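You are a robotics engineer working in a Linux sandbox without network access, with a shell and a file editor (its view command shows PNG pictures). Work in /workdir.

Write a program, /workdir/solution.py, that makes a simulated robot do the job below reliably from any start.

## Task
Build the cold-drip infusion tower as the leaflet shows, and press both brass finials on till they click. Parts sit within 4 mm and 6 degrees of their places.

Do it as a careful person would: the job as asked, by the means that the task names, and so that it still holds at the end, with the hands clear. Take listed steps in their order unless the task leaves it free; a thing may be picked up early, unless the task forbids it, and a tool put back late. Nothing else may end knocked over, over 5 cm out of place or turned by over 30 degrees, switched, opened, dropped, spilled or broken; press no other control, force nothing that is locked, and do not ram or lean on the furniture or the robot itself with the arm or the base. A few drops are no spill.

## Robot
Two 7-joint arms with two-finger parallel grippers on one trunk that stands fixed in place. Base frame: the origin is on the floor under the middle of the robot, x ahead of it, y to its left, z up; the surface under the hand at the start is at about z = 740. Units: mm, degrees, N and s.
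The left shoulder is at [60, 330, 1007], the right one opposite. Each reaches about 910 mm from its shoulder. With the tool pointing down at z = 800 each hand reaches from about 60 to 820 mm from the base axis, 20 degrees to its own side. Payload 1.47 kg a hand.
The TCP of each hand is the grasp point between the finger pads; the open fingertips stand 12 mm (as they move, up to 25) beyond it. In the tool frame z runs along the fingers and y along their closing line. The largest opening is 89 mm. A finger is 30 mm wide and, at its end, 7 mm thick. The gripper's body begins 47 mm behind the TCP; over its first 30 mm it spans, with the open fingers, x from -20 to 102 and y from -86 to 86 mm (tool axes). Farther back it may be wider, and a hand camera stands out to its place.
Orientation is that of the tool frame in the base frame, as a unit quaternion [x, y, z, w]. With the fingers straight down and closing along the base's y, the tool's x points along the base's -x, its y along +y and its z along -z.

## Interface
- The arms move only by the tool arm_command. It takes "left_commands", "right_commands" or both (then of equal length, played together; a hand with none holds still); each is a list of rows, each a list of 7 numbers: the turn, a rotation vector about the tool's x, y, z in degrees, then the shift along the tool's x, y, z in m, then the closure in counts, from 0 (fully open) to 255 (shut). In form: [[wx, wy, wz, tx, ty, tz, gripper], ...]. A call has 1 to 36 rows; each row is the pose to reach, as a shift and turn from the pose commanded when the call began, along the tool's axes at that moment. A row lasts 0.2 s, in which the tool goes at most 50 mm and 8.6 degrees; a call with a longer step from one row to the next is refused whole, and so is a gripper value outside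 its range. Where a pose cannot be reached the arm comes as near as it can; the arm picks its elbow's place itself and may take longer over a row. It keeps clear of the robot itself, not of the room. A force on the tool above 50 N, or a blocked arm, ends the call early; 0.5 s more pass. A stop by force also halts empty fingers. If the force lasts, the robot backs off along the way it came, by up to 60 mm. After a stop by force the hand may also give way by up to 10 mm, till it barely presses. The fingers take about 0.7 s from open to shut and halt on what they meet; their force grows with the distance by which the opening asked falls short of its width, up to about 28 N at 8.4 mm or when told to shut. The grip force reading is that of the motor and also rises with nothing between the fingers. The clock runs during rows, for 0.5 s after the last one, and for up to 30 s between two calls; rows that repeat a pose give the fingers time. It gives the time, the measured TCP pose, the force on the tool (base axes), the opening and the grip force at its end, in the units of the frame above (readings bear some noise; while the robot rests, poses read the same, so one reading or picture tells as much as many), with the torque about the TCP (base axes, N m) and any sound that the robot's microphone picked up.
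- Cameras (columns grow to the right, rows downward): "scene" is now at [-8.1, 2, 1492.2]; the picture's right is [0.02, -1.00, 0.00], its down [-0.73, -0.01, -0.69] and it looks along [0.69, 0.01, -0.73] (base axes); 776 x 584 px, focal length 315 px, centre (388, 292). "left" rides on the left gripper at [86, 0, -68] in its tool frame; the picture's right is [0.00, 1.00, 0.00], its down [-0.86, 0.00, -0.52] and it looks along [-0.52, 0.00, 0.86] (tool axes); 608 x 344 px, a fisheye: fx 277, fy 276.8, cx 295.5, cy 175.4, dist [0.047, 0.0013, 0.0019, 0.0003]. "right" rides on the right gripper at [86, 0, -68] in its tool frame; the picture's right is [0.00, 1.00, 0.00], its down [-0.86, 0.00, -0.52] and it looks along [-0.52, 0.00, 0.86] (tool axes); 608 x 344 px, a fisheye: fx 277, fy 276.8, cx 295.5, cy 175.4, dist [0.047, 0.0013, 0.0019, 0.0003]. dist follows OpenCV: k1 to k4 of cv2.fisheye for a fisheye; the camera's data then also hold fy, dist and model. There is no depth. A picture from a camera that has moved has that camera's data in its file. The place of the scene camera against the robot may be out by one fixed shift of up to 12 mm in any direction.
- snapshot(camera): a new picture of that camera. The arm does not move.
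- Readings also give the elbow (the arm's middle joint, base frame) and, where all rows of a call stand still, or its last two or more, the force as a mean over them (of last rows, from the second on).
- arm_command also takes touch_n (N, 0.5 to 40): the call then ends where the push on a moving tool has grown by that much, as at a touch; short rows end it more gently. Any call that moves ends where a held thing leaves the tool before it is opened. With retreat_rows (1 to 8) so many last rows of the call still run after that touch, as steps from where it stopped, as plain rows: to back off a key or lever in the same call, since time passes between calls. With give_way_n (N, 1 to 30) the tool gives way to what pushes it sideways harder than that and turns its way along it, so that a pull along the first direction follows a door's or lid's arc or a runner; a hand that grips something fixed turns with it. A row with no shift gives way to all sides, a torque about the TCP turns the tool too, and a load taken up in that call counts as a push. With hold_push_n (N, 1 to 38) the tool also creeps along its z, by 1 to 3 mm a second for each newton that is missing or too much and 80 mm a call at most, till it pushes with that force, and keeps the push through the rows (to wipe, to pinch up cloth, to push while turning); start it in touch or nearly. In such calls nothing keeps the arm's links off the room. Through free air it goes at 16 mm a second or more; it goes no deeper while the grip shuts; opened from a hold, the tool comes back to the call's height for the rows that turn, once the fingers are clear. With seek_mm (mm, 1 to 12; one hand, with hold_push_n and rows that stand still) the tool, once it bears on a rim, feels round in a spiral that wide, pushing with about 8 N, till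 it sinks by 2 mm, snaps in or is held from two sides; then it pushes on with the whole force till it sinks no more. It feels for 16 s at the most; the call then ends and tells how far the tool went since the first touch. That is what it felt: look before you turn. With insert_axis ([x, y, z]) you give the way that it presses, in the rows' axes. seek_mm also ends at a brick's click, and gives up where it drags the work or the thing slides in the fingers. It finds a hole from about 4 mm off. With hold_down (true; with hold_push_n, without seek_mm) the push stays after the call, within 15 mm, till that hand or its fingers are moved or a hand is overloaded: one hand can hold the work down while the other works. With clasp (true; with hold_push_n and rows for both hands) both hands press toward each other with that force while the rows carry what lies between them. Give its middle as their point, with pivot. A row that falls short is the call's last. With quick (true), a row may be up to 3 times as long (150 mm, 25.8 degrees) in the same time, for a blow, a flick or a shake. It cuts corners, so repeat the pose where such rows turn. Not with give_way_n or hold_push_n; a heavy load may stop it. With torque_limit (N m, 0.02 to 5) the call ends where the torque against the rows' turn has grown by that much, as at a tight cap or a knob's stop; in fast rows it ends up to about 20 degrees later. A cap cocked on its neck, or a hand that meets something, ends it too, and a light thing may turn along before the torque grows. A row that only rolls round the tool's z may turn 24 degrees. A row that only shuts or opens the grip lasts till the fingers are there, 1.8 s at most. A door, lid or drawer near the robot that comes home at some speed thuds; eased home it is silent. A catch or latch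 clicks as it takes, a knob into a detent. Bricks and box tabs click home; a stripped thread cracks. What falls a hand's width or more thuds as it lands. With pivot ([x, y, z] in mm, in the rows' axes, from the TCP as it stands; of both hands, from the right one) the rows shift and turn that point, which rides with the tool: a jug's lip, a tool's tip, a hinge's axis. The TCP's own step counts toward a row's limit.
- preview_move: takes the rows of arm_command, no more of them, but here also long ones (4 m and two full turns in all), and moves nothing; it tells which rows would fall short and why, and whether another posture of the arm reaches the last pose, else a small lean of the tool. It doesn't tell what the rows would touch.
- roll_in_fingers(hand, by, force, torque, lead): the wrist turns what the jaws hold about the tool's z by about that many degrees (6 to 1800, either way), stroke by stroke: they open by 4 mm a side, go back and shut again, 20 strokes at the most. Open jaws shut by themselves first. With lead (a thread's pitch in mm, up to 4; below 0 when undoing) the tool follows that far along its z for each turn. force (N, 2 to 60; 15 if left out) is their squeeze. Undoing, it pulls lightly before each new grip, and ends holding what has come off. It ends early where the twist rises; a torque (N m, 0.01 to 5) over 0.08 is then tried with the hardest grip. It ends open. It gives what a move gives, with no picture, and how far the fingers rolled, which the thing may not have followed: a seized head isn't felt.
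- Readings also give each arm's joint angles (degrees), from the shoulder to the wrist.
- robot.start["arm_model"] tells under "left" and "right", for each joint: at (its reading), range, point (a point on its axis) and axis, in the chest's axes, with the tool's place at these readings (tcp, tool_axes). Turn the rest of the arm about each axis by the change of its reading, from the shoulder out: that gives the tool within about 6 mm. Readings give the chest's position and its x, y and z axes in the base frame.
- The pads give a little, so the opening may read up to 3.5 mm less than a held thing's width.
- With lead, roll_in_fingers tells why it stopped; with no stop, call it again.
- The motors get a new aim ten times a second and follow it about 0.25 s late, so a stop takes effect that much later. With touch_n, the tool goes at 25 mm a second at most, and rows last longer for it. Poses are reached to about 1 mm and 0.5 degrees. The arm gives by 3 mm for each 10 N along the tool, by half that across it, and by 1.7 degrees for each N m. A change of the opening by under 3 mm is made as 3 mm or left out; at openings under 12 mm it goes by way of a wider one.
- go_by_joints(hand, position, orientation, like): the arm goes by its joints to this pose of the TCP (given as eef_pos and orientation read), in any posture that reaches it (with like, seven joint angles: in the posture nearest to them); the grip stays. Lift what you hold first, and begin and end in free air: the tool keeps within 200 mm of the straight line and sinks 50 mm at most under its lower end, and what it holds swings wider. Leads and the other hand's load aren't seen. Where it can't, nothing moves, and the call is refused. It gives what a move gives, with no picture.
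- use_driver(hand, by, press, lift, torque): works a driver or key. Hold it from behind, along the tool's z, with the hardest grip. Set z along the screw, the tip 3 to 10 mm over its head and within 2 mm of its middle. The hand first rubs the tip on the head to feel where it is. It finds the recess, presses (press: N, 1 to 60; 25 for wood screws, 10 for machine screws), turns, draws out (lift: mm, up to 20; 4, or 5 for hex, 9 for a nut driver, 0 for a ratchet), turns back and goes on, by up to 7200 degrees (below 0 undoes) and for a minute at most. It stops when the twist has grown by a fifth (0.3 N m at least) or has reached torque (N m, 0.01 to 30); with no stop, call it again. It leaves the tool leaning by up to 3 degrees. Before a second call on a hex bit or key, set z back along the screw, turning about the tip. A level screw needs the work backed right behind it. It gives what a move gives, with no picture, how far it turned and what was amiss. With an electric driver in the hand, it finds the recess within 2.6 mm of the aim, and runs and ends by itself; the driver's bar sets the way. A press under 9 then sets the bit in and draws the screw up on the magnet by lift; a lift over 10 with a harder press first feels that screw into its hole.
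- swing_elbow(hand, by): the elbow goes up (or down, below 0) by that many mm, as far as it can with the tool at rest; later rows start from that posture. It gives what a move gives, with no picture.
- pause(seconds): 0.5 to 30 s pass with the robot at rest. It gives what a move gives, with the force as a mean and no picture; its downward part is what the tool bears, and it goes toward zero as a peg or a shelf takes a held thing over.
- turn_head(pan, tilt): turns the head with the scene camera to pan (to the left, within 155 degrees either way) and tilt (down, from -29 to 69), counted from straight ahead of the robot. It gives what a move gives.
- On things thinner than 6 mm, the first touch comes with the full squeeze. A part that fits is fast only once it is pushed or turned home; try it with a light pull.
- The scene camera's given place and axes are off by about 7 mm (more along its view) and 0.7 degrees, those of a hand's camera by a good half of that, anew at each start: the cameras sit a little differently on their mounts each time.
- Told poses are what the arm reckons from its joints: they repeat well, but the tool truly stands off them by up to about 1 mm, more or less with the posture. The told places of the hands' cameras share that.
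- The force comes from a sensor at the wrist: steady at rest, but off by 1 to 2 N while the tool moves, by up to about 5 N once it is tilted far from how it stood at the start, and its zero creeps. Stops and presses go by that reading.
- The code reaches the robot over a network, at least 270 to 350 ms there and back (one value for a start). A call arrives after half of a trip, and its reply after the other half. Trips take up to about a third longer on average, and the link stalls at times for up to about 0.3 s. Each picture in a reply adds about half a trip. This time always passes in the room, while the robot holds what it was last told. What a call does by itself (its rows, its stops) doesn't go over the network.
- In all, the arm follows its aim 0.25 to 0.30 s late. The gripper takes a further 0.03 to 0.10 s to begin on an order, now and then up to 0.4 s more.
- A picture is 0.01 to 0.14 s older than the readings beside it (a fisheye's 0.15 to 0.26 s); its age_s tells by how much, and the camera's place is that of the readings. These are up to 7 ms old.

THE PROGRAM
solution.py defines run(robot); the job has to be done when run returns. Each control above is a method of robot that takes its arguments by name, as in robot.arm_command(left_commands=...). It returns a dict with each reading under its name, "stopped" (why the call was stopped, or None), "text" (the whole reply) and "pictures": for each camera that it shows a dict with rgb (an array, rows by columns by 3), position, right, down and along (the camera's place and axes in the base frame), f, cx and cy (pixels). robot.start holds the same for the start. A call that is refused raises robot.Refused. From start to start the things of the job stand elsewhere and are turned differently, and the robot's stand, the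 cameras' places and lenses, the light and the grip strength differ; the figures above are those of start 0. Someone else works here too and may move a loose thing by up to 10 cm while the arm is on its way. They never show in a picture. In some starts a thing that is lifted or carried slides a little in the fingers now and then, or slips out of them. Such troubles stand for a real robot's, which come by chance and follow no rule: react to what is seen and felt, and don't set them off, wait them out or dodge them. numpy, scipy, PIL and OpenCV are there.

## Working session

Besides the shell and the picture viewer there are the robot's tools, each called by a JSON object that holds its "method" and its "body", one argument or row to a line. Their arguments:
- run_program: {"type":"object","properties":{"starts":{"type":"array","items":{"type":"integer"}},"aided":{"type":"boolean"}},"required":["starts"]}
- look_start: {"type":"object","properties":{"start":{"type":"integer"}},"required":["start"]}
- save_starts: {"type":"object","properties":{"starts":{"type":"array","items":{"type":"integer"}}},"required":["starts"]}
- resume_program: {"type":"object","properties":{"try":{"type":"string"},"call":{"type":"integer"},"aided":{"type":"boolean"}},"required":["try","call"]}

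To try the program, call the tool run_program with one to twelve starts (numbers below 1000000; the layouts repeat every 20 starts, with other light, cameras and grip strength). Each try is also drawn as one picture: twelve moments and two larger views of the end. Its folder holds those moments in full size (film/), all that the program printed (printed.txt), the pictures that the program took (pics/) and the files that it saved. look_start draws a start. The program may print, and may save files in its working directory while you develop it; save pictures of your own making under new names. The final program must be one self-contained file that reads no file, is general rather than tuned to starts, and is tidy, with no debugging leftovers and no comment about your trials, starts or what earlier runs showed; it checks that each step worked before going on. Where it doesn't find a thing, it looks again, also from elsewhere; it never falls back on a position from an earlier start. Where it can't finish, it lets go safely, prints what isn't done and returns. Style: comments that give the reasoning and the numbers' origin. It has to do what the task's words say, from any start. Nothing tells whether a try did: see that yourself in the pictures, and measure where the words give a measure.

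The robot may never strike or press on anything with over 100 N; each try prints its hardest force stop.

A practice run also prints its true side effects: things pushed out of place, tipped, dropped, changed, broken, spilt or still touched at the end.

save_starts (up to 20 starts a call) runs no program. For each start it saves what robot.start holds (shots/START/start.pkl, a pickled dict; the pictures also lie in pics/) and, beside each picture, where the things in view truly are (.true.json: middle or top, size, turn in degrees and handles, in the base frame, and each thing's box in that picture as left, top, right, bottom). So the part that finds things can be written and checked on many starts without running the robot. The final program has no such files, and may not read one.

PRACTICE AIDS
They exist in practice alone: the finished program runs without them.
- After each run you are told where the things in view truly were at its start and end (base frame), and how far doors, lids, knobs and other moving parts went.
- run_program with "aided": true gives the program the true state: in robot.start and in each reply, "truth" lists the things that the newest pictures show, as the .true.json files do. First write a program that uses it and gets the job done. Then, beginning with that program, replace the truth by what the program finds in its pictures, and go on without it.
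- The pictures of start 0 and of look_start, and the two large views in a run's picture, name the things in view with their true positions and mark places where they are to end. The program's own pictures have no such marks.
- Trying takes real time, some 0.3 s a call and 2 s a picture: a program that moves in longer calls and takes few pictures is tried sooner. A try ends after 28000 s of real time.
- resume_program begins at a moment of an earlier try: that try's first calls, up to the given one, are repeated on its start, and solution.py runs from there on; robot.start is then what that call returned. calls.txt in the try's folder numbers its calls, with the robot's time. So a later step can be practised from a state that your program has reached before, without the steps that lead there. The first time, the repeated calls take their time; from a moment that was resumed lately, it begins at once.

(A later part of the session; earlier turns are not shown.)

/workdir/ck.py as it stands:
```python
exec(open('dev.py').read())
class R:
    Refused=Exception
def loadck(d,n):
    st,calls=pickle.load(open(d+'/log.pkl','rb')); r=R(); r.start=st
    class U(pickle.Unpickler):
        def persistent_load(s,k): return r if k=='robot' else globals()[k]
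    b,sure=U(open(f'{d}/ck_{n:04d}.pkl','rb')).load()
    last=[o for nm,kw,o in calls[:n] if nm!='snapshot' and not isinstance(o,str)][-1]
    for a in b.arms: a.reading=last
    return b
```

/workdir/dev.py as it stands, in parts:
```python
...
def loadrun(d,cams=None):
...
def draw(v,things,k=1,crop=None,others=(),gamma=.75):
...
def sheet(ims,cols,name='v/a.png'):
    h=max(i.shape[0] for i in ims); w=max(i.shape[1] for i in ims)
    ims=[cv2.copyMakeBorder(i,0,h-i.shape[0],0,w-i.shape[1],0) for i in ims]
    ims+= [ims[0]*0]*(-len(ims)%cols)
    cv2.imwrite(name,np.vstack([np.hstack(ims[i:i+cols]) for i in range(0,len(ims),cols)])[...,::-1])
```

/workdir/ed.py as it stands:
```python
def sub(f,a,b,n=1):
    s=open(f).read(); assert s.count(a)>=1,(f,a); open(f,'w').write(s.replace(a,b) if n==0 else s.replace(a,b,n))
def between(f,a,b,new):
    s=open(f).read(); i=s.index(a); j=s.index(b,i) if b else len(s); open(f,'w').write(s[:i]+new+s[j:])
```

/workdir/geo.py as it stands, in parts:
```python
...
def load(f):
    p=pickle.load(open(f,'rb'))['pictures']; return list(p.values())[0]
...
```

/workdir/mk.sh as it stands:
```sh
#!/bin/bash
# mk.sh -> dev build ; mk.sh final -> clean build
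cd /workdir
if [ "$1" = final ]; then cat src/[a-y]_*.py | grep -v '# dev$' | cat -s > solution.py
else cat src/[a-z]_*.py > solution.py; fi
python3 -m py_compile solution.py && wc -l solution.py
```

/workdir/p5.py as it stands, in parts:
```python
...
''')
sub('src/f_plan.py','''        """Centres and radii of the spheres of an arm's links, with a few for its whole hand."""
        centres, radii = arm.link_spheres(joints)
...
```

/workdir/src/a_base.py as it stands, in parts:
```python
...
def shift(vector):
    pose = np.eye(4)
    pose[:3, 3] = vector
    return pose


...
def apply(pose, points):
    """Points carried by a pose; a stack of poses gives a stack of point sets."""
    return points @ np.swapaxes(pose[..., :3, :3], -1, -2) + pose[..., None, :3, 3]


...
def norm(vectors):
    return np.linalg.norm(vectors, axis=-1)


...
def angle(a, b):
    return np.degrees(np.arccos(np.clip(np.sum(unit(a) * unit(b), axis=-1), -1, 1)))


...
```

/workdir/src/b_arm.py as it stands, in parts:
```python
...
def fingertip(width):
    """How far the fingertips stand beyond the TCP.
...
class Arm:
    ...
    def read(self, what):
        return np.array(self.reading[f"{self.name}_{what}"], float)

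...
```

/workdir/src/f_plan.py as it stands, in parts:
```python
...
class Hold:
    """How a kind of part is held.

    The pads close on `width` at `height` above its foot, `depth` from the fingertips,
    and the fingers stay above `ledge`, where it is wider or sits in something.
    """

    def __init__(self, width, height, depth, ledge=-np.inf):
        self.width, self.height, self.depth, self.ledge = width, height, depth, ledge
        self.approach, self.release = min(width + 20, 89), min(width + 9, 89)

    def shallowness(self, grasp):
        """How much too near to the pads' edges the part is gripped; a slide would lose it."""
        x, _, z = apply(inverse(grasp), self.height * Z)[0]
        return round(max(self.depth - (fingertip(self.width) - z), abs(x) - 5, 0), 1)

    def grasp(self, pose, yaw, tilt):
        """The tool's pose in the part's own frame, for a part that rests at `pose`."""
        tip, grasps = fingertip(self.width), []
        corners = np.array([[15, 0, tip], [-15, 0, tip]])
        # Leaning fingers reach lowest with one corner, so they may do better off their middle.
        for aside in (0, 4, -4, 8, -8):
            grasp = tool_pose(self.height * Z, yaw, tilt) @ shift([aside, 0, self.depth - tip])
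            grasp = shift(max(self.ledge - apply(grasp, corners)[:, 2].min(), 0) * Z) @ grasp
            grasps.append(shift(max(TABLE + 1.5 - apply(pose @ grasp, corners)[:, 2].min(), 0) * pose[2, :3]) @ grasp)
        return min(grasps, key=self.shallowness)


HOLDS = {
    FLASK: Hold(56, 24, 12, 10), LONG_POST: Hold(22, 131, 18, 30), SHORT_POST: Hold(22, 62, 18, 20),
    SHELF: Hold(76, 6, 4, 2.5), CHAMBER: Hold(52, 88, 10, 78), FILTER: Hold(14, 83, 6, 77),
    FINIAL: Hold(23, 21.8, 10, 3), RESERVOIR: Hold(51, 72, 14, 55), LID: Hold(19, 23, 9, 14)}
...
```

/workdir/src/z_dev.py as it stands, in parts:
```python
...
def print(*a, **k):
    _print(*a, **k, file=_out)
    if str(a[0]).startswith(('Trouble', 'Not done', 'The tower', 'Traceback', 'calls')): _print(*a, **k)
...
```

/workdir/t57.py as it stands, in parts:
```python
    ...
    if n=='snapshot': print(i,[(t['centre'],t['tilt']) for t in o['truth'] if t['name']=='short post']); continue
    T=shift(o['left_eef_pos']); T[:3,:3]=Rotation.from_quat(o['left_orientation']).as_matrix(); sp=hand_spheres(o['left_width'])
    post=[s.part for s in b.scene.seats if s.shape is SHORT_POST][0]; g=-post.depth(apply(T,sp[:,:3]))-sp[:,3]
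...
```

{"method": "run_program", "body": {
  "starts": [161,164,165,167,168,171,175,176,177,179,170,172],
  "aided": true
}}

```text
start 161: the program ran to its end; ended at 743 s after 336 calls; force stops 0; side effects: none; picture: runs/028_start161/film.png
truly, at the start (base frame, mm): tower base middle [577.0, -6.0, 753.0], turned -85.0 degrees; long post middle [678.0, 357.0, 832.0], turned -91.0 degrees; short post middle [676.0, 257.0, 801.0], turned -91.0 degrees; ring shelf middle [420.0, 287.0, 746.0], turned 93.0 degrees; long post middle [677.0, 307.0, 832.0], turned -91.0 degrees; short post middle [675.0, 207.0, 801.0], turned -91.0 degrees; ring shelf middle [559.0, 216.0, 746.0], turned -96.0 degrees; infusion chamber middle [653.0, -179.0, 808.0], turned -128.0 degrees; steel filter middle [374.0, 117.0, 783.0], turned -6.0 degrees; drip reservoir middle [778.0, -306.0, 785.0], turned -159.0 degrees; wooden lid middle [427.0, -2.0, 753.0], turned -67.0 degrees; catch flask middle [441.0, -284.0, 773.0], turned 145.0 degrees; brass finial middle [443.0, 110.0, 751.0], turned 0.0 degrees; brass finial middle [682.0, 36.0, 751.0], turned 19.0 degrees; glassware holder middle [626.0, -215.0, 757.0], turned -128.0 degrees; post holder middle [677.0, 282.0, 753.0], turned -91.0 degrees
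truly, at the end (base frame, mm): tower base middle [577.0, -6.0, 753.0], turned -85.0 degrees; long post middle [582.0, -70.0, 832.0], turned -131.0 degrees; short post middle [572.0, 57.0, 947.0], turned -41.0 degrees; ring shelf middle [577.0, -6.0, 894.0], turned 95.0 degrees; long post middle [572.0, 57.0, 832.0], turned -41.0 degrees; short post middle [582.0, -70.0, 947.0], turned -117.0 degrees; ring shelf middle [577.0, -6.0, 978.0], turned -85.0 degrees; infusion chamber middle [578.0, -7.0, 876.0], turned -109.0 degrees; steel filter middle [579.0, -6.0, 889.0], turned -47.0 degrees; drip reservoir middle [577.0, -7.0, 981.0], turned -124.0 degrees; wooden lid middle [578.0, -7.0, 1032.0], turned -61.0 degrees; catch flask middle [577.0, -6.0, 790.0], turned -180.0 degrees; brass finial middle [583.0, -70.0, 1001.0], turned 123.0 degrees; brass finial middle [572.0, 57.0, 1001.0], turned -26.0 degrees
Trouble: something is in the way of the ring shelf.
The tower is built.
calls 336 cpu 163

start 164: the program ran to its end; ended at 703 s after 287 calls; force stops 0; side effects: tw filter on the floor; tw chamber broken; picture: runs/028_start164/film.png
truly, at the start (base frame, mm): tower base middle [587.0, 76.0, 753.0], turned -160.0 degrees; long post middle [641.0, 418.0, 832.0], turned -96.0 degrees; short post middle [631.0, 319.0, 801.0], turned -96.0 degrees; ring shelf middle [397.0, 242.0, 746.0], turned -80.0 degrees; long post middle [636.0, 368.0, 832.0], turned -96.0 degrees; short post middle [626.0, 269.0, 801.0], turned -96.0 degrees; ring shelf middle [507.0, 300.0, 746.0], turned -92.0 degrees; infusion chamber middle [614.0, -153.0, 808.0], turned -90.0 degrees; steel filter middle [397.0, -282.0, 783.0], turned 39.0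 degrees; drip reservoir middle [812.0, -166.0, 784.0], turned 35.0 degrees; wooden lid middle [478.0, -125.0, 753.0], turned -130.0 degrees; catch flask middle [479.0, -258.0, 773.0], turned -180.0 degrees; brass finial middle [338.0, -31.0, 751.0], turned 74.0 degrees; brass finial middle [400.0, -169.0, 751.0], turned 179.0 degrees; post holder middle [634.0, 344.0, 753.0], turned -96.0 degrees; glassware holder middle [614.0, -198.0, 757.0], turned -90.0 degrees
truly, at the end (base frame, mm): tower base middle [587.0, 76.0, 753.0], turned -160.0 degrees; long post middle [647.0, 99.0, 832.0], turned 180.0 degrees; short post middle [631.0, 319.0, 801.0], turned -95.0 degrees; ring shelf middle [397.0, 242.0, 746.0], turned -80.0 degrees; long post middle [526.0, 54.0, 833.0], turned -120.0 degrees; short post middle [626.0, 269.0, 801.0], turned -95.0 degrees; ring shelf middle [587.0, 76.0, 894.0], turned -160.0 degrees; infusion chamber middle [-10084.0, 4233.0, -60009.0], turned -98.0 degrees; drip reservoir middle [812.0, -166.0, 784.0], turned 35.0 degrees; wooden lid middle [478.0, -125.0, 753.0], turned -130.0 degrees; catch flask middle [586.0, 77.0, 790.0], turned -175.0 degrees; brass finial middle [338.0, -31.0, 751.0], turned 74.0 degrees; brass finial middle [400.0, -169.0, 751.0], turned 179.0 degrees
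Trouble: the steel filter does not seem to sit in its place.
Trouble: no steel filter is to be seen.
Trouble: no steel filter is to be seen.
Trouble: no steel filter is to be seen.
Trouble: no steel filter is to be seen.
Trouble: no steel filter is to be seen.
Not done: steel filter, short post, short post, ring shelf, finial, finial, drip reservoir, wooden lid.
calls 287 cpu 290

start 165: the program ran to its end; ended at 691 s after 315 calls; force stops 0; side effects: none; picture: runs/028_start165/film.png
truly, at the start (base frame, mm): tower base middle [484.0, -26.0, 753.0], turned -91.0 degrees; long post middle [554.0, 266.0, 832.0], turned -101.0 degrees; short post middle [536.0, 168.0, 801.0], turned -101.0 degrees; ring shelf middle [382.0, 268.0, 746.0], turned 116.0 degrees; long post middle [545.0, 217.0, 832.0], turned -101.0 degrees; short post middle [527.0, 119.0, 801.0], turned -101.0 degrees; ring shelf middle [334.0, 10.0, 746.0], turned 85.0 degrees; infusion chamber middle [554.0, -203.0, 808.0], turned -77.0 degrees; steel filter middle [347.0, -139.0, 783.0], turned -41.0 degrees; drip reservoir middle [342.0, -252.0, 784.0], turned -107.0 degrees; wooden lid middle [384.0, -371.0, 753.0], turned -11.0 degrees; catch flask middle [550.0, -435.0, 773.0], turned -158.0 degrees; brass finial middle [462.0, -191.0, 751.0], turned 124.0 degrees; brass finial middle [588.0, -102.0, 751.0], turned -28.0 degrees; post holder middle [540.0, 192.0, 753.0], turned -101.0 degrees; glassware holder middle [564.0, -246.0, 757.0], turned -77.0 degrees
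truly, at the end (base frame, mm): tower base middle [484.0, -26.0, 753.0], turned -91.0 degrees; long post middle [485.0, 38.0, 832.0], turned 168.0 degrees; short post middle [483.0, -89.0, 947.0], turned -131.0 degrees; ring shelf middle [484.0, -26.0, 978.0], turned 89.0 degrees; long post middle [483.0, -90.0, 832.0], turned -131.0 degrees; short post middle [485.0, 38.0, 947.0], turned -115.0 degrees; ring shelf middle [484.0, -26.0, 894.0], turned 90.0 degrees; infusion chamber middle [483.0, -26.0, 876.0], turned -63.0 degrees; steel filter middle [483.0, -25.0, 889.0], turned -12.0 degrees; drip reservoir middle [483.0, -26.0, 981.0], turned -78.0 degrees; wooden lid middle [483.0, -25.0, 1032.0], turned 32.0 degrees; catch flask middle [484.0, -25.0, 790.0], turned -113.0 degrees; brass finial middle [483.0, -89.0, 1001.0], turned -168.0 degrees; brass finial middle [485.0, 38.0, 1001.0], turned 73.0 degrees
The tower is built.
calls 315 cpu 124

start 167: the program ran to its end; ended at 592 s after 283 calls; force stops 0; side effects: none; picture: runs/028_start167/film.png
truly, at the start (base frame, mm): tower base middle [688.0, -40.0, 753.0], turned -5.0 degrees; long post middle [763.0, 233.0, 832.0], turned -102.0 degrees; short post middle [743.0, 135.0, 801.0], turned -102.0 degrees; ring shelf middle [549.0, 130.0, 746.0], turned 95.0 degrees; long post middle [753.0, 184.0, 832.0], turned -102.0 degrees; short post middle [733.0, 86.0, 801.0], turned -102.0 degrees; ring shelf middle [573.0, 356.0, 746.0], turned 70.0 degrees; infusion chamber middle [701.0, -298.0, 808.0], turned -96.0 degrees; steel filter middle [462.0, -11.0, 783.0], turned 2.0 degrees; drip reservoir middle [807.0, -402.0, 785.0], turned -69.0 degrees; wooden lid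 middle [533.0, -374.0, 753.0], turned 62.0 degrees; catch flask middle [533.0, -268.0, 773.0], turned 159.0 degrees; brass finial middle [686.0, -179.0, 751.0], turned -100.0 degrees; brass finial middle [476.0, -134.0, 751.0], turned -90.0 degrees; post holder middle [748.0, 159.0, 753.0], turned -102.0 degrees; glassware holder middle [696.0, -343.0, 757.0], turned -96.0 degrees
truly, at the end (base frame, mm): tower base middle [688.0, -40.0, 753.0], turned -5.0 degrees; short post middle [625.0, -35.0, 947.0], turned 162.0 degrees; ring shelf middle [688.0, -41.0, 894.0], turned -5.0 degrees; long post middle [624.0, -35.0, 832.0], turned -61.0 degrees; short post middle [752.0, -46.0, 947.0], turned -92.0 degrees; ring shelf middle [688.0, -40.0, 978.0], turned -5.0 degrees; infusion chamber middle [687.0, -41.0, 876.0], turned -73.0 degrees; steel filter middle [688.0, -41.0, 889.0], turned -34.0 degrees; drip reservoir middle [687.0, -41.0, 981.0], turned -44.0 degrees; wooden lid middle [687.0, -41.0, 1032.0], turned 36.0 degrees; catch flask middle [688.0, -40.0, 790.0], turned 139.0 degrees; brass finial middle [625.0, -35.0, 1001.0], turned 130.0 degrees
The tower is built.
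calls 283 cpu 86

start 168: the program ran to its end; ended at 598 s after 279 calls; force stops 0; side effects: none; picture: runs/028_start168/film.png
truly, at the start (base frame, mm): tower base middle [496.0, 31.0, 753.0], turned 2.0 degrees; long post middle [623.0, 287.0, 832.0], turned -73.0 degrees; short post middle [651.0, 192.0, 801.0], turned -73.0 degrees; ring shelf middle [384.0, 197.0, 746.0], turned 97.0 degrees; long post middle [637.0, 239.0, 832.0], turned -73.0 degrees; short post middle [666.0, 144.0, 801.0], turned -73.0 degrees; ring shelf middle [515.0, 193.0, 746.0], turned -85.0 degrees; infusion chamber middle [650.0, -226.0, 808.0], turned -86.0 degrees; steel filter middle [420.0, -417.0, 783.0], turned 109.0 degrees; drip reservoir middle [405.0, -222.0, 785.0], turned 130.0 degrees; wooden lid middle [660.0, -1.0, 753.0], turned 30.0 degrees; catch flask middle [494.0, -154.0, 773.0], turned -4.0 degrees; brass finial middle [358.0, -24.0, 751.0], turned 81.0 degrees; brass finial middle [409.0, -128.0, 751.0], turned -154.0 degrees; post holder middle [644.0, 216.0, 753.0], turned -73.0 degrees
truly, at the end (base frame, mm): tower base middle [496.0, 31.0, 753.0], turned 2.0 degrees; long post middle [432.0, 29.0, 832.0], turned -116.0 degrees; short post middle [560.0, 33.0, 947.0], turned -42.0 degrees; ring shelf middle [497.0, 31.0, 894.0], turned 2.0 degrees; long post middle [560.0, 33.0, 832.0], turned -42.0 degrees; short post middle [433.0, 29.0, 947.0], turned -41.0 degrees; ring shelf middle [496.0, 31.0, 978.0], turned -178.0 degrees; infusion chamber middle [497.0, 30.0, 876.0], turned -55.0 degrees; steel filter middle [498.0, 30.0, 889.0], turned 172.0 degrees; drip reservoir middle [496.0, 31.0, 981.0], turned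 162.0 degrees; wooden lid middle [497.0, 31.0, 1032.0], turned -28.0 degrees; catch flask middle [496.0, 30.0, 790.0], turned -2.0 degrees; brass finial middle [433.0, 29.0, 1001.0], turned 77.0 degrees; brass finial middle [560.0, 33.0, 1001.0], turned -148.0 degrees
The tower is built.
calls 279 cpu 95

start 171: the program ran to its end; ended at 600 s after 283 calls; force stops 0; side effects: none; picture: runs/028_start171/film.png
truly, at the start (base frame, mm): tower base middle [535.0, 132.0, 753.0], turned -177.0 degrees; long post middle [704.0, 401.0, 832.0], turned -84.0 degrees; short post middle [715.0, 301.0, 801.0], turned -84.0 degrees; ring shelf middle [428.0, 369.0, 746.0], turned -98.0 degrees; long post middle [710.0, 351.0, 832.0], turned -84.0 degrees; short post middle [720.0, 252.0, 801.0], turned -84.0 degrees; ring shelf middle [577.0, 306.0, 746.0], turned -110.0 degrees; infusion chamber middle [664.0, -89.0, 808.0], turned -94.0 degrees; steel filter middle [381.0, 4.0, 783.0], turned -82.0 degrees; drip reservoir middle [676.0, -324.0, 784.0], turned -67.0 degrees; wooden lid middle [396.0, -121.0, 753.0], turned -136.0 degrees; catch flask middle [539.0, -147.0, 773.0], turned 94.0 degrees; brass finial middle [509.0, -25.0, 751.0], turned 61.0 degrees; brass finial middle [481.0, 240.0, 751.0], turned -165.0 degrees; glassware holder middle [661.0, -134.0, 757.0], turned -94.0 degrees
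truly, at the end (base frame, mm): tower base middle [535.0, 132.0, 753.0], turned -177.0 degrees; long post middle [471.0, 128.0, 832.0], turned -110.0 degrees; short post middle [599.0, 136.0, 947.0], turned -51.0 degrees; ring shelf middle [536.0, 132.0, 978.0], turned -177.0 degrees; long post middle [599.0, 136.0, 832.0], turned -50.0 degrees; short post middle [472.0, 128.0, 947.0], turned -141.0 degrees; ring shelf middle [535.0, 132.0, 894.0], turned -177.0 degrees; infusion chamber middle [535.0, 132.0, 876.0], turned -76.0 degrees; steel filter middle [535.0, 132.0, 889.0], turned -65.0 degrees; drip reservoir middle [535.0, 133.0, 981.0], turned -19.0 degrees; wooden lid middle [536.0, 132.0, 1032.0], turned -102.0 degrees; catch flask middle [536.0, 132.0, 790.0], turned 111.0 degrees; brass finial middle [472.0, 128.0, 1001.0], turned 93.0 degrees; brass finial middle [599.0, 136.0, 1001.0], turned -11.0 degrees
The tower is built.
calls 283 cpu 93

start 175: the program ran to its end; ended at 659 s after 299 calls; force stops 0; side effects: none; picture: runs/028_start175/film.png
truly, at the start (base frame, mm): tower base middle [582.0, -52.0, 753.0], turned 86.0 degrees; long post middle [582.0, 335.0, 832.0], turned -89.0 degrees; short post middle [584.0, 235.0, 801.0], turned -89.0 degrees; ring shelf middle [343.0, 150.0, 746.0], turned -102.0 degrees; long post middle [583.0, 285.0, 832.0], turned -89.0 degrees; short post middle [585.0, 185.0, 801.0], turned -89.0 degrees; ring shelf middle [478.0, 188.0, 746.0], turned -105.0 degrees; infusion chamber middle [574.0, -284.0, 808.0], turned -95.0 degrees; steel filter middle [323.0, -136.0, 783.0], turned -120.0 degrees; drip reservoir middle [563.0, -482.0, 769.0], turned -4.0 degrees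; wooden lid middle [347.0, -416.0, 753.0], turned -115.0 degrees; catch flask middle [392.0, -269.0, 773.0], turned -119.0 degrees; brass finial middle [393.0, -104.0, 751.0], turned -172.0 degrees; brass finial middle [443.0, -191.0, 751.0], turned -175.0 degrees; glassware holder middle [570.0, -329.0, 757.0], turned -95.0 degrees; post holder middle [584.0, 260.0, 753.0], turned -89.0 degrees
truly, at the end (base frame, mm): tower base middle [582.0, -52.0, 753.0], turned 86.0 degrees; long post middle [578.0, -116.0, 832.0], turned -137.0 degrees; short post middle [578.0, -116.0, 947.0], turned -123.0 degrees; ring shelf middle [583.0, -52.0, 894.0], turned -94.0 degrees; long post middle [587.0, 12.0, 832.0], turned -49.0 degrees; short post middle [588.0, 12.0, 947.0], turned -48.0 degrees; ring shelf middle [582.0, -52.0, 978.0], turned -94.0 degrees; infusion chamber middle [583.0, -52.0, 876.0], turned -69.0 degrees; steel filter middle [584.0, -53.0, 889.0], turned -94.0 degrees; drip reservoir middle [582.0, -52.0, 981.0], turned 71.0 degrees; wooden lid middle [583.0, -52.0, 1032.0], turned 63.0 degrees; catch flask middle [582.0, -52.0, 790.0], turned -77.0 degrees; brass finial middle [578.0, -116.0, 1001.0], turned 176.0 degrees; brass finial middle [588.0, 12.0, 1001.0], turned 43.0 degrees
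The tower is built.
calls 299 cpu 113

start 176: the program ran to its end; ended at 794 s after 349 calls; force stops 0; side effects: none; picture: runs/028_start176/film.png
truly, at the start (base frame, mm): tower base middle [373.0, -41.0, 753.0], turned 178.0 degrees; long post middle [599.0, 257.0, 832.0], turned -95.0 degrees; short post middle [590.0, 158.0, 801.0], turned -95.0 degrees; ring shelf middle [318.0, 209.0, 746.0], turned -44.0 degrees; long post middle [594.0, 207.0, 832.0], turned -95.0 degrees; short post middle [586.0, 108.0, 801.0], turned -95.0 degrees; ring shelf middle [476.0, 343.0, 746.0], turned -82.0 degrees; infusion chamber middle [583.0, -278.0, 808.0], turned -95.0 degrees; steel filter middle [568.0, -6.0, 783.0], turned 99.0 degrees; drip reservoir middle [560.0, -97.0, 784.0], turned 3.0 degrees; wooden lid middle [428.0, -370.0, 753.0], turned -52.0 degrees; catch flask middle [369.0, -257.0, 773.0], turned 147.0 degrees; brass finial middle [406.0, 62.0, 751.0], turned 11.0 degrees; brass finial middle [639.0, -121.0, 751.0], turned -57.0 degrees; post holder middle [592.0, 182.0, 753.0], turned -95.0 degrees; glassware holder middle [579.0, -323.0, 757.0], turned -95.0 degrees
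truly, at the end (base frame, mm): tower base middle [373.0, -41.0, 753.0], turned 178.0 degrees; long post middle [309.0, -39.0, 833.0], turned -141.0 degrees; short post middle [310.0, -39.0, 948.0], turned -51.0 degrees; ring shelf middle [373.0, -41.0, 894.0], turned -2.0 degrees; long post middle [437.0, -44.0, 833.0], turned -66.0 degrees; short post middle [437.0, -44.0, 947.0], turned -112.0 degrees; ring shelf middle [373.0, -41.0, 978.0], turned -2.0 degrees; infusion chamber middle [373.0, -40.0, 876.0], turned -52.0 degrees; steel filter middle [373.0, -40.0, 889.0], turned 68.0 degrees; drip reservoir middle [373.0, -41.0, 982.0], turned 16.0 degrees; wooden lid middle [374.0, -41.0, 1033.0], turned -9.0 degrees; catch flask middle [373.0, -42.0, 790.0], turned 160.0 degrees; brass finial middle [437.0, -44.0, 1001.0], turned -137.0 degrees; brass finial middle [310.0, -39.0, 1001.0], turned -17.0 degrees
Trouble: something is in the way of the ring shelf.
The tower is built.
calls 349 cpu 226

start 177: the program ran to its end; ended at 624 s after 289 calls; force stops 0; side effects: none; picture: runs/028_start177/film.png
truly, at the start (base frame, mm): tower base middle [688.0, -57.0, 753.0], turned -56.0 degrees; long post middle [760.0, 251.0, 832.0], turned -96.0 degrees; short post middle [750.0, 151.0, 801.0], turned -96.0 degrees; ring shelf middle [445.0, 207.0, 746.0], turned -90.0 degrees; long post middle [755.0, 201.0, 832.0], turned -96.0 degrees; short post middle [745.0, 101.0, 801.0], turned -96.0 degrees; ring shelf middle [607.0, 168.0, 746.0], turned 42.0 degrees; infusion chamber middle [735.0, -278.0, 808.0], turned -83.0 degrees; steel filter middle [458.0, 32.0, 783.0], turned -51.0 degrees; drip reservoir middle [517.0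, -68.0, 785.0], turned -115.0 degrees; wooden lid middle [558.0, -432.0, 753.0], turned -72.0 degrees; catch flask middle [527.0, -312.0, 773.0], turned -135.0 degrees; brass finial middle [445.0, 95.0, 751.0], turned -38.0 degrees; brass finial middle [455.0, -309.0, 751.0], turned 176.0 degrees; glassware holder middle [740.0, -322.0, 757.0], turned -83.0 degrees
truly, at the end (base frame, mm): tower base middle [688.0, -57.0, 753.0], turned -56.0 degrees; long post middle [724.0, -110.0, 832.0], turned -121.0 degrees; short post middle [653.0, -4.0, 947.0], turned -62.0 degrees; ring shelf middle [689.0, -56.0, 894.0], turned -56.0 degrees; long post middle [653.0, -4.0, 832.0], turned -61.0 degrees; short post middle [724.0, -110.0, 947.0], turned -122.0 degrees; ring shelf middle [689.0, -57.0, 978.0], turned -56.0 degrees; infusion chamber middle [689.0, -56.0, 876.0], turned -64.0 degrees; steel filter middle [689.0, -56.0, 889.0], turned -78.0 degrees; drip reservoir middle [688.0, -56.0, 981.0], turned -96.0 degrees; wooden lid middle [689.0, -56.0, 1032.0], turned -99.0 degrees; catch flask middle [688.0, -57.0, 790.0], turned -102.0 degrees; brass finial middle [653.0, -4.0, 1001.0], turned -11.0 degrees; brass finial middle [724.0, -110.0, 1001.0], turned 168.0 degrees
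The tower is built.
calls 289 cpu 93

start 179: the program ran to its end; ended at 654 s after 299 calls; force stops 0; side effects: none; picture: runs/028_start179/film.png
truly, at the start (base frame, mm): tower base middle [518.0, 29.0, 753.0], turned -37.0 degrees; long post middle [656.0, 360.0, 832.0], turned -98.0 degrees; short post middle [643.0, 261.0, 801.0], turned -98.0 degrees; ring shelf middle [370.0, 307.0, 746.0], turned -88.0 degrees; long post middle [649.0, 310.0, 832.0], turned -98.0 degrees; short post middle [636.0, 211.0, 801.0], turned -98.0 degrees; ring shelf middle [542.0, 359.0, 746.0], turned 84.0 degrees; infusion chamber middle [618.0, -140.0, 808.0], turned -90.0 degrees; steel filter middle [516.0, -120.0, 783.0], turned 168.0 degrees; drip reservoir middle [424.0, -193.0, 784.0], turned -77.0 degrees; wooden lid middle [527.0, -331.0, 753.0], turned -51.0 degrees; catch flask middle [348.0, -70.0, 773.0], turned 73.0 degrees; brass finial middle [544.0, 189.0, 751.0], turned -70.0 degrees; brass finial middle [361.0, 26.0, 751.0], turned -159.0 degrees; glassware holder middle [618.0, -185.0, 757.0], turned -90.0 degrees; post holder middle [646.0, 286.0, 753.0], turned -98.0 degrees
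truly, at the end (base frame, mm): tower base middle [518.0, 29.0, 753.0], turned -37.0 degrees; long post middle [467.0, 68.0, 832.0], turned 165.0 degrees; short post middle [569.0, -10.0, 947.0], turned -120.0 degrees; ring shelf middle [518.0, 29.0, 978.0], turned -37.0 degrees; long post middle [569.0, -10.0, 832.0], turned -135.0 degrees; short post middle [467.0, 68.0, 947.0], turned -51.0 degrees; ring shelf middle [517.0, 29.0, 894.0], turned -37.0 degrees; infusion chamber middle [518.0, 29.0, 876.0], turned -66.0 degrees; steel filter middle [518.0, 28.0, 889.0], turned -169.0 degrees; drip reservoir middle [518.0, 30.0, 981.0], turned -55.0 degrees; wooden lid middle [518.0, 29.0, 1032.0], turned -8.0 degrees; catch flask middle [518.0, 28.0, 790.0], turned 65.0 degrees; brass finial middle [569.0, -10.0, 1001.0], turned 138.0 degrees; brass finial middle [467.0, 68.0, 1001.0], turned 83.0 degrees
The tower is built.
calls 299 cpu 106

start 170: the program ran to its end; ended at 683 s after 309 calls; force stops 0; side effects: none; picture: runs/028_start170/film.png
truly, at the start (base frame, mm): tower base middle [439.0, 17.0, 753.0], turned -85.0 degrees; long post middle [551.0, 360.0, 832.0], turned -85.0 degrees; short post middle [561.0, 261.0, 801.0], turned -85.0 degrees; ring shelf middle [267.0, 330.0, 746.0], turned 115.0 degrees; long post middle [556.0, 311.0, 832.0], turned -85.0 degrees; short post middle [565.0, 211.0, 801.0], turned -85.0 degrees; ring shelf middle [434.0, 430.0, 746.0], turned -111.0 degrees; infusion chamber middle [518.0, -140.0, 808.0], turned -90.0 degrees; steel filter middle [543.0, -347.0, 783.0], turned -101.0 degrees; drip reservoir middle [668.0, -264.0, 785.0], turned 16.0 degrees; wooden lid middle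 [337.0, -214.0, 753.0], turned -93.0 degrees; catch flask middle [299.0, 65.0, 773.0], turned 85.0 degrees; brass finial middle [473.0, 200.0, 751.0], turned -22.0 degrees; brass finial middle [552.0, -2.0, 751.0], turned -87.0 degrees; glassware holder middle [518.0, -185.0, 757.0], turned -90.0 degrees; post holder middle [558.0, 286.0, 753.0], turned -85.0 degrees
truly, at the end (base frame, mm): tower base middle [439.0, 17.0, 753.0], turned -85.0 degrees; long post middle [445.0, -47.0, 832.0], turned -125.0 degrees; short post middle [434.0, 80.0, 947.0], turned -49.0 degrees; ring shelf middle [439.0, 16.0, 978.0], turned -85.0 degrees; long post middle [434.0, 80.0, 832.0], turned -49.0 degrees; short post middle [445.0, -47.0, 947.0], turned -110.0 degrees; ring shelf middle [439.0, 17.0, 894.0], turned 95.0 degrees; infusion chamber middle [440.0, 17.0, 876.0], turned -85.0 degrees; steel filter middle [440.0, 16.0, 889.0], turned -68.0 degrees; drip reservoir middle [439.0, 15.0, 981.0], turned 51.0 degrees; wooden lid middle [439.0, 15.0, 1032.0], turned -74.0 degrees; catch flask middle [439.0, 18.0, 790.0], turned 90.0 degrees; brass finial middle [445.0, -47.0, 1001.0], turned 115.0 degrees; brass finial middle [434.0, 80.0, 1001.0], turned -40.0 degrees
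The tower is built.
calls 309 cpu 125

start 172: the program ran to its end; ended at 711 s after 326 calls; force stops 0; side effects: none; picture: runs/028_start172/film.png
truly, at the start (base frame, mm): tower base middle [403.0, -29.0, 753.0], turned -88.0 degrees; long post middle [534.0, 321.0, 832.0], turned -101.0 degrees; short post middle [514.0, 223.0, 801.0], turned -101.0 degrees; ring shelf middle [290.0, 192.0, 746.0], turned -101.0 degrees; long post middle [524.0, 272.0, 832.0], turned -101.0 degrees; short post middle [505.0, 174.0, 801.0], turned -101.0 degrees; ring shelf middle [413.0, 187.0, 746.0], turned -90.0 degrees; infusion chamber middle [481.0, -249.0, 808.0], turned -84.0 degrees; steel filter middle [273.0, -157.0, 783.0], turned 11.0 degrees; drip reservoir middle [277.0, -384.0, 785.0], turned 107.0 degrees; wooden lid middle [297.0, -251.0, 753.0], turned -109.0 degrees; catch flask middle [261.0, 40.0, 773.0], turned -137.0 degrees; brass finial middle [360.0, -170.0, 751.0], turned 143.0 degrees; brass finial middle [506.0, -30.0, 751.0], turned -143.0 degrees; glassware holder middle [486.0, -293.0, 757.0], turned -84.0 degrees; post holder middle [519.0, 248.0, 753.0], turned -101.0 degrees
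truly, at the end (base frame, mm): tower base middle [403.0, -29.0, 753.0], turned -88.0 degrees; long post middle [401.0, 35.0, 832.0], turned 156.0 degrees; short post middle [406.0, -93.0, 947.0], turned -143.0 degrees; ring shelf middle [403.0, -29.0, 894.0], turned -87.0 degrees; long post middle [406.0, -93.0, 832.0], turned -159.0 degrees; short post middle [401.0, 35.0, 947.0], turned -113.0 degrees; ring shelf middle [403.0, -29.0, 978.0], turned -88.0 degrees; infusion chamber middle [403.0, -28.0, 876.0], turned -65.0 degrees; steel filter middle [403.0, -28.0, 889.0], turned 44.0 degrees; drip reservoir middle [403.0, -30.0, 981.0], turned -175.0 degrees; wooden lid middle [404.0, -30.0, 1032.0], turned -76.0 degrees; catch flask middle [403.0, -28.0, 790.0], turned -150.0 degrees; brass finial middle [406.0, -93.0, 1001.0], turned 93.0 degrees; brass finial middle [401.0, 35.0, 1001.0], turned -44.0 degrees
The tower is built.
calls 326 cpu 129
```

```bash
cd /workdir; export OMP_NUM_THREADS=1 OPENBLAS_NUM_THREADS=1; awk '/PICK steel filter/{c=1} c' runs/028_start164/dev.txt | head -26 | cut -c1-200; for s in 161 176; do grep -B4 "Trouble" runs/028_start$s/dev.txt | cut -c1-170; done
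```

```text
PICK steel filter left 125.0 [300   0] [57. 56. 10. 43. -8. 81.  4.] call 115
   look 0.83 moved [ 0.8 -1.1 -0. ] False err[ 0.3 -0.7  0. ] lean 0.5/0
   near 0.83 moved [-0.   0.1  0. ] err[ 0.3 -0.6  0. ] lean 0.2/0 False
   grip 13.6 [-0.1  0.   0.4  0.3  0.2  1.5]
   held 0.55 [ 0.9  0.2 -0.  -0.5  0.1 -0.3] before err[ 0.4 -0.8 -0.5] lean 0.3/1 after err[ 0.7 -0.2 -0.2] lean 0.7/1
PLACE 114.0 15 [17. 16. 10. 84. -2. 81.  2.] call 126
   held 0.77 [-0.2 -0.1  0.  -0.1  0.1 -0.3] before err[ 0.1 -0.2  0.1] lean 0.1/0 after err[-0.2 -0.3  0.5] lean 0.2/0
   base 0.65 err[-0.4 -0.8 -0. ] lean 0.0/0 dyaw 0.7
   on infusion chamber 0.72 err[ 0.2 -0.1 -0. ] lean 0.5/0
   vessel infusion chamber 0.73
   over (0, 0) [ 0.1  0.2 -0. ] 
   down 0.2 True [-0.1 -0.5  0.4] 13.6 []
   set steel filter 0.23 [ 4.3 -0.3 -0.  -2.9  4.2  1. ] err[-3.7 -0.2  0.8] lean 4.3/0 (old)
Trouble: the steel filter does not seem to sit in its place.
  base [np.float64(0.6029711319221461), np.float64(0.6033489101475331)] err[-1.  -0.3 -0. ] lean 0.0/0 dyaw 0.2
   base 0.76 err[-0.5 -0.5 -0. ] lean 0.0/0 dyaw 0.3
   set long post 0.71 [ 0.3 -0.1  0.1  0.7  1.1  0.4] err[-0.3 -0.4  0.9] lean 0.3/0
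   set long post 0.78 [ 0.1 -0.1  0.6  0.2 -0.2  0.8] err[ 0.6 -1.   0.3] lean 0.1/0
   set ring shelf 0.73 [-0.   0.1 -0.2  0.4 -0.4  0.3] err[ 0.1 -0.7  0.3] lean 0.1/0 dyaw 0.5
   set infusion chamber 0.25 [-1.8  1.9  0.2 -2.3 -1.5  0.9] err[-1.6 -1.   0.9] lean 2.6/0 (old)
   set steel filter 0.1 [ 0.8  0.9  0.  -2.5 -1.8  2.9] err[-1.4 -2.6  2.9] lean 1.2/0 (old)
  survey ring shelf [0.79, 0.08, 0.07] [(64, False), (24, True)] err[ 0.1 -0.8  0. ] lean 0.0/0 dyaw 0.5
  survey short post [0.52, 0.52, 0.11] [(64, False), (24, True)] err[ 0.3 -0.5  0.5] lean 0.1/0
  survey short post [0.52, 0.11, 0.06] [(64, False), (24, True)] err[ 0.8 -0.4  0.5] lean 0.2/0
  survey wooden lid [0.62, 0.26, 0.21] [(64, False), (24, True)] err[-0.2 -0.2  0.6] lean 0.1/0
  survey finial [0.54, 0.52, 0.52] [(64, False), (24, True)] err[-0.1 -0.5  0.3] lean 88.6/89
PICK ring shelf left 48.0 [210   0] [  3.  20.  10. 118.  -5.  43. -49.] call 99
    route left 2 short [0.0, 0.0] ends [25. 25.] tried 9
   look 0.78 moved [-0.4  0.7 -0. ] False err[ 0.7  0.6 -0. ] lean 0.0/0 dyaw 0.1
   near 0.03 moved [-4.4  5.3  0. ] err[-3.7  5.9 -0. ] lean 0.0/0 dyaw 7.8 (old) True
Trouble: something is in the way of the ring shelf.
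   set long post 0.8 [-0.1 -0.2  0.  -0.1  0.6 -0.6] err[-0.1  0.6 -0.1] lean 0.2/0
PICK ring shelf left 51.0 [-30   0] [-12.   4.  10. 139.  -1.  36.  67.] call 117
   look 0.79 moved [ 0.6 -0.5  0. ] False err[-0.2 -0.5  0. ] lean 0.0/0 dyaw 0.3
   near 0.02 moved [ 1.9 -1.8  0. ] err[ 1.7 -2.3  0. ] lean 0.0/0 dyaw 1.5 (old) True
Trouble: something is in the way of the ring shelf.
```

```bash
cd /workdir; export OMP_NUM_THREADS=1 OPENBLAS_NUM_THREADS=1; cat > t60.py <<'E'
exec(open('ck.py').read())
d='runs/028_start164'; st,calls=pickle.load(open(d+'/log.pkl','rb'))
for i in range(124,138):
    n,kw,o=calls[i-1]
    tr=[(t['name'][:8],t['centre'],t['tilt']) for t in o.get('truth') or [] if t['name'] in('steel filter','infusion chamber','catch flask')]
    if n=='snapshot': print(i,n,tr); continue
    h='left'; print(i,n,np.round(o['left_eef_pos']),o['left_width'],o['left_force'],repr(o['text'].partition('heard')[2][:40]),o['stopped'] and o['stopped'][:50],tr)
b=loadck(d,115); V,_=loadrun(d,b.cameras); sheet([draw(v,[]) for v in V if 126<v.n<134],2)
for d,a in (('runs/028_start161',99),('runs/028_start176',117)):
    st,calls=pickle.load(open(d+'/log.pkl','rb'))
    for i in range(a+1,a+9):
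        n,kw,o=calls[i-1]; print(d[-3:],i,n,[(t['centre'],t['yaw']) for t in o.get('truth') or [] if t['name']=='ring shelf'],o.get('left_eef_pos'))
E
python3 t60.py | cut -c1-330
```

```text
124 arm_command [ 397. -283.  840.] 13.6 [0.3, -0.1, 0.0] '' None [('infusion', [587.0, 76.0, 876.0], 0), ('steel fi', [397.0, -282.0, 784.0], 1), ('catch fl', [586.0, 77.0, 790.0], 0)]
125 arm_command [ 398. -283.  886.] 13.6 [0.2, -0.1, -0.7] '' None [('infusion', [587.0, 76.0, 876.0], 0), ('steel fi', [397.0, -282.0, 829.0], 1), ('catch fl', [586.0, 77.0, 790.0], 0)]
126 snapshot [('infusion', [587.0, 76.0, 876.0], 0), ('steel fi', [397.0, -282.0, 829.0], 1), ('catch fl', [586.0, 77.0, 790.0], 0)]
127 go_by_joints [ 560.   87. 1086.] 13.6 [0.2, -0.4, -0.2] '' None [('infusion', [587.0, 76.0, 876.0], 0), ('steel fi', [559.0, 87.0, 1029.0], 0), ('catch fl', [586.0, 77.0, 790.0], 0)]
128 go_by_joints [ 560.   88. 1047.] 13.6 [0.0, -0.3, -0.6] '' None [('infusion', [587.0, 76.0, 876.0], 0), ('steel fi', [559.0, 88.0, 990.0], 0), ('catch fl', [586.0, 77.0, 790.0], 0)]
129 snapshot [('infusion', [587.0, 76.0, 876.0], 0), ('steel fi', [559.0, 88.0, 990.0], 0), ('catch fl', [586.0, 77.0, 790.0], 0)]
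130 arm_command [ 589.   76. 1029.] 13.6 [0.0, -0.3, -0.4] '' None [('infusion', [587.0, 76.0, 876.0], 0), ('steel fi', [588.0, 76.0, 972.0], 0), ('catch fl', [586.0, 77.0, 790.0], 0)]
131 arm_command [589.  76. 946.] 13.6 [-0.1, -0.5, 0.4] '' stopped in row 31 (left hand): the force on the to [('infusion', [587.0, 76.0, 876.0], 0), ('steel fi', [588.0, 76.0, 889.0], 0), ('catch fl', [586.0, 77.0, 790.0], 0)]
132 arm_command [588.  76. 946.] 22.1 [-0.3, -0.4, -0.8] '' None [('infusion', [588.0, 76.0, 876.0], 0), ('steel fi', [588.0, 76.0, 889.0], 0), ('catch fl', [586.0, 77.0, 790.0], 0)]
133 arm_command [ 588.   77. 1006.] 22.1 [0.2, -0.2, -1.3] '' None [('infusion', [588.0, 76.0, 936.0], 0), ('steel fi', [588.0, 76.0, 949.0], 0), ('catch fl', [586.0, 77.0, 790.0], 0)]
134 snapshot [('infusion', [588.0, 76.0, 936.0], 0), ('steel fi', [588.0, 77.0, 949.0], 0), ('catch fl', [586.0, 77.0, 790.0], 0)]
135 go_by_joints [ 178.  332. 1223.] 22.1 [0.3, 0.0, -1.4] '' None [('infusion', [177.0, 342.0, 1154.0], 9), ('steel fi', [177.0, 339.0, 1167.0], 9), ('catch fl', [586.0, 77.0, 790.0], 0)]
136 arm_command [ 178.  332. 1224.] 88.7 [0.1, -0.4, 0.0] ': crash, thud, thud' None [('infusion', [-10084.0, 4233.0, -60009.0], 69), ('steel fi', [132.0, 391.0, 15.0], 100), ('catch fl', [586.0, 77.0, 790.0], 0)]
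137 arm_command [ 178.  332. 1224.] 88.7 [0.0, -0.2, 0.1] '' None [('infusion', [-10084.0, 4233.0, -60009.0], 69), ('steel fi', [41.0, 326.0, 14.0], 101), ('catch fl', [586.0, 77.0, 790.0], 0)]
161 100 arm_command [([420.0, 287.0, 746.0], 93.0), ([559.0, 216.0, 746.0], -96.0)] [582.3, -70.2, 948.3]
161 101 go_by_joints [([420.0, 287.0, 746.0], 93.0), ([559.0, 216.0, 746.0], -96.0)] [524.0, 110.0, 993.1]
161 102 go_by_joints [([420.0, 287.0, 746.0], 93.0), ([559.0, 216.0, 746.0], -96.0)] [559.9, 216.4, 819.4]
161 103 snapshot [([420.0, 287.0, 746.0], 93.0), ([559.0, 216.0, 746.0], -96.0)] None
161 104 arm_command [([420.0, 287.0, 746.0], 93.0), ([502.0, 212.0, 746.0], -96.0)] [560.0, 216.2, 764.2]
161 105 snapshot [([420.0, 287.0, 746.0], 93.0), ([502.0, 212.0, 746.0], -96.0)] None
161 106 arm_command [([420.0, 287.0, 746.0], 93.0), ([502.0, 212.0, 746.0], -96.0)] [559.8, 216.4, 819.4]
161 107 arm_command [([420.0, 287.0, 746.0], 93.0), ([502.0, 212.0, 746.0], -96.0)] [559.8, 216.4, 819.4]
176 118 arm_command [([318.0, 209.0, 746.0], -44.0), ([476.0, 343.0, 746.0], -82.0)] [308.2, -38.6, 948.4]
176 119 go_by_joints [([318.0, 209.0, 746.0], -44.0), ([476.0, 343.0, 746.0], -82.0)] [449.1, 132.6, 971.2]
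176 120 go_by_joints [([318.0, 209.0, 746.0], -44.0), ([476.0, 343.0, 746.0], -82.0)] [475.0, 342.9, 818.5]
176 121 snapshot [([318.0, 209.0, 746.0], -44.0), ([476.0, 343.0, 746.0], -82.0)] None
176 122 arm_command [([318.0, 209.0, 746.0], -44.0), ([404.0, 406.0, 746.0], -79.0)] [475.6, 342.1, 764.0]
176 123 snapshot [([318.0, 209.0, 746.0], -44.0), ([404.0, 406.0, 746.0], -79.0)] None
176 124 arm_command [([318.0, 209.0, 746.0], -44.0), ([404.0, 406.0, 746.0], -79.0)] [475.1, 342.5, 818.3]
176 125 arm_command [([318.0, 209.0, 746.0], -44.0), ([404.0, 406.0, 746.0], -79.0)] [475.1, 342.5, 818.1]
```

```bash
cd /workdir; export OMP_NUM_THREADS=1 OPENBLAS_NUM_THREADS=1; cat > t61.py <<'E'
exec(open('dev.py').read())
rows=[]
for d in sorted(glob.glob('runs/02[3-8]_start*')):
    st,calls=pickle.load(open(d+'/log.pkl','rb'))
    for i,(n,kw,o) in enumerate(calls):
        if n!='arm_command' or isinstance(o,str) or i<2 or isinstance(calls[i-1][2],str): continue
        h='left' if 'left_commands' in kw else 'right'; p=calls[i-1][2]
        if h+'_width' in p and 11<p[h+'_width']<15.5 and 20<o[h+'_width']<25 and o[h+'_eef_pos'][2]>900:
            c=[t for t in o['truth'] if t['name']=='infusion chamber']; c2=[t for t in calls[i+1][2]['truth'] if t['name']=='infusion chamber']
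            T=shift(o[h+'_eef_pos']); T[:3,:3]=Rotation.from_quat(o[h+'_orientation']).as_matrix(); w=o[h+'_width']
            P=apply(T,np.array([[x,s*(w/2+7),fingertip(w)] for x in(-15,15) for s in (1,-1)]))
            rows.append((d[5:],p[h+'_width'],w,o[h+'_grip_force'],round(angle(T[:3,2],-Z)),round(924-P[:,2].min(),1),round(norm(P[:,:2]-c[0]['centre'][:2]).max(),1),c2[0]['centre'][2]-c[0]['centre'][2]))
for r in sorted(rows,key=lambda r:-r[5])[:14]: print(*r)
A=np.array([r[1:] for r in rows]); print(len(A)); print(np.percentile(A,[0,10,50,90,100],axis=0))
E
python3 t61.py; grep -h -A3 "PICK steel" runs/02[4-8]*/dev.txt | grep grip | awk '{print $2}' | sort -n | awk '{a[NR]=$1} END{print a[1],a[2],a[3],a[int(NR/2)],a[NR],NR}'; grep -B5 "did not close on the steel\|filter has slipped" runs/02[4-8]*/dev.txt | cut -c6-170
```

```text
028_start164 13.6 22.1 0.0 1 3.8 23.7 60.0
025_start105 13.6 22.1 0.0 1 2.4 24.7 0.0
028_start172 14.0 22.3 0.1 1 2.2 23.8 0.0
023_start62 13.7 22.1 0.1 1 2.1 23.9 0.0
024_start97 13.9 22.3 0.1 10 2.0 28.4 0.0
023_start78 13.6 22.4 0.1 10 1.9 27.1 0.0
025_start116 13.6 23.2 0.0 2 1.9 24.6 0.0
027_start154 13.6 22.4 0.1 2 1.9 24.3 0.0
025_start112 14.1 22.4 0.1 1 1.8 24.5 0.0
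023_start63 13.6 22.3 0.0 3 1.7 25.3 0.0
023_start73 13.7 22.3 0.0 1 1.7 24.2 0.0
023_start77 14.1 22.4 0.0 10 1.7 25.6 0.0
025_start115 14.1 22.4 0.0 1 1.7 24.4 0.0
023_start61 13.9 22.4 0.0 1 1.6 24.2 0.0
58
[[13.5  22.    0.    0.   -0.2  23.7   0.  ]
 [13.6  22.3   0.    0.    0.47 24.    0.  ]
 [13.7  22.4   0.    1.    1.05 24.5   0.  ]
 [14.1  23.    0.1  10.    1.9  25.96  0.  ]
 [14.1  23.6   0.2  11.    3.8  28.4  60.  ]]
0.0 0.0 13.5 13.7 14.1 50
024_start90/dev.txt-   near 0.78 moved [-0.1  0.3  0. ] err[ 0.2 -0.3  0. ] lean 0.4/0 False
024_start90/dev.txt-   grip 13.6 [ 0.3  0.  -0.3 -0.   0.5 -0.3]
024_start90/dev.txt-   held 0.81 [ 0.3 -0.2  0.   0.9  0.6 -1.2] before err[ 0.3 -0.4  0.3] lean 0.4/1 after err[ 1.1 -0.7  1.5] lean 0.8/1
024_start90/dev.txt-PLACE 131.0 300 [ 33.   1.  10. 103.  -0.  76.   8.] call 168
024_start90/dev.txt-    route right 2 short [0.0, 0.0] ends [25.  21.1] tried 7
024_start90/dev.txt:Trouble: the steel filter has slipped out of the fingers.

024_start90/dev.txt- [ 560. -360.  740.]]
024_start90/dev.txt-PICK steel filter right 283.0 [ 0. 80.] [-16.  33.  10.  96.  15.  61.  57.] call 201
024_start90/dev.txt-   look 0.7 moved [-0.6  1.2  0.1] False err[-0.7 -0.2  0. ] lean 101.0/101
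024_start90/dev.txt-   near 0.77 moved [ 0.9 -1.2  0.4] err[ 0.2 -1.4  0.4] lean 100.9/101 False
024_start90/dev.txt-   grip 0.0 [-0.2 -0.3 -0.1 -1.4  0.6 -2.7]
024_start90/dev.txt:Trouble: the fingers did not close on the steel filter.

024_start90/dev.txt- [ 660. -260.  740.]]
024_start90/dev.txt-PICK steel filter right 268.0 [ 0. 85.] [ 13.  -4.  10. 147. -24.  43. -61.] call 274
024_start90/dev.txt-   look 0.67 moved [ 0.5 -0.7 -0.2] False err[ 0.1 -1.3 -0.6] lean 102.5/101
024_start90/dev.txt-   near 0.74 moved [-0.  -1.3  0.9] err[ 0.1 -2.5  0.3] lean 102.0/101 False
024_start90/dev.txt-   grip 0.0 [-0.4 -0.5 -0.1  1.3  3.2 -4.2]
024_start90/dev.txt:Trouble: the fingers did not close on the steel filter.
```

```bash
cd /workdir; python3 - <<'E'
from ed import *
f='src/f_plan.py'
sub(f,'''    and the fingers stay above `ledge`, where it is wider or sits in something.
    """

    def __init__(self, width, height, depth, ledge=-np.inf):
        self.width, self.height, self.depth, self.ledge = width, height, depth, ledge
        self.approach, self.release = min(width + 20, 89), min(width + 9, 89)
''','''    and the fingers stay above `ledge`, where it is wider or sits in something. They
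    open by `slack` to let it go.
    """

    def __init__(self, width, height, depth, ledge=-np.inf, slack=9.0):
        self.width, self.height, self.depth, self.ledge = width, height, depth, ledge
        self.approach, self.release = min(width + 20, 89), min(width + slack, 89)
''')
sub(f,'''HOLDS = {
''','''# The filter is let go in the chamber's 48 mm mouth, where fingers opened any wider would wedge.
HOLDS = {
''')
sub(f,'Hold(14, 83, 6, 77)','Hold(14, 83.5, 6, 77.5, slack=4.5)')
E
./mk.sh; echo /workdir/runs/028_start164/ck_0115.pkl > resume.txt; ls $(cat resume.txt)
```

```text
1941 solution.py
/workdir/runs/028_start164/ck_0115.pkl
```

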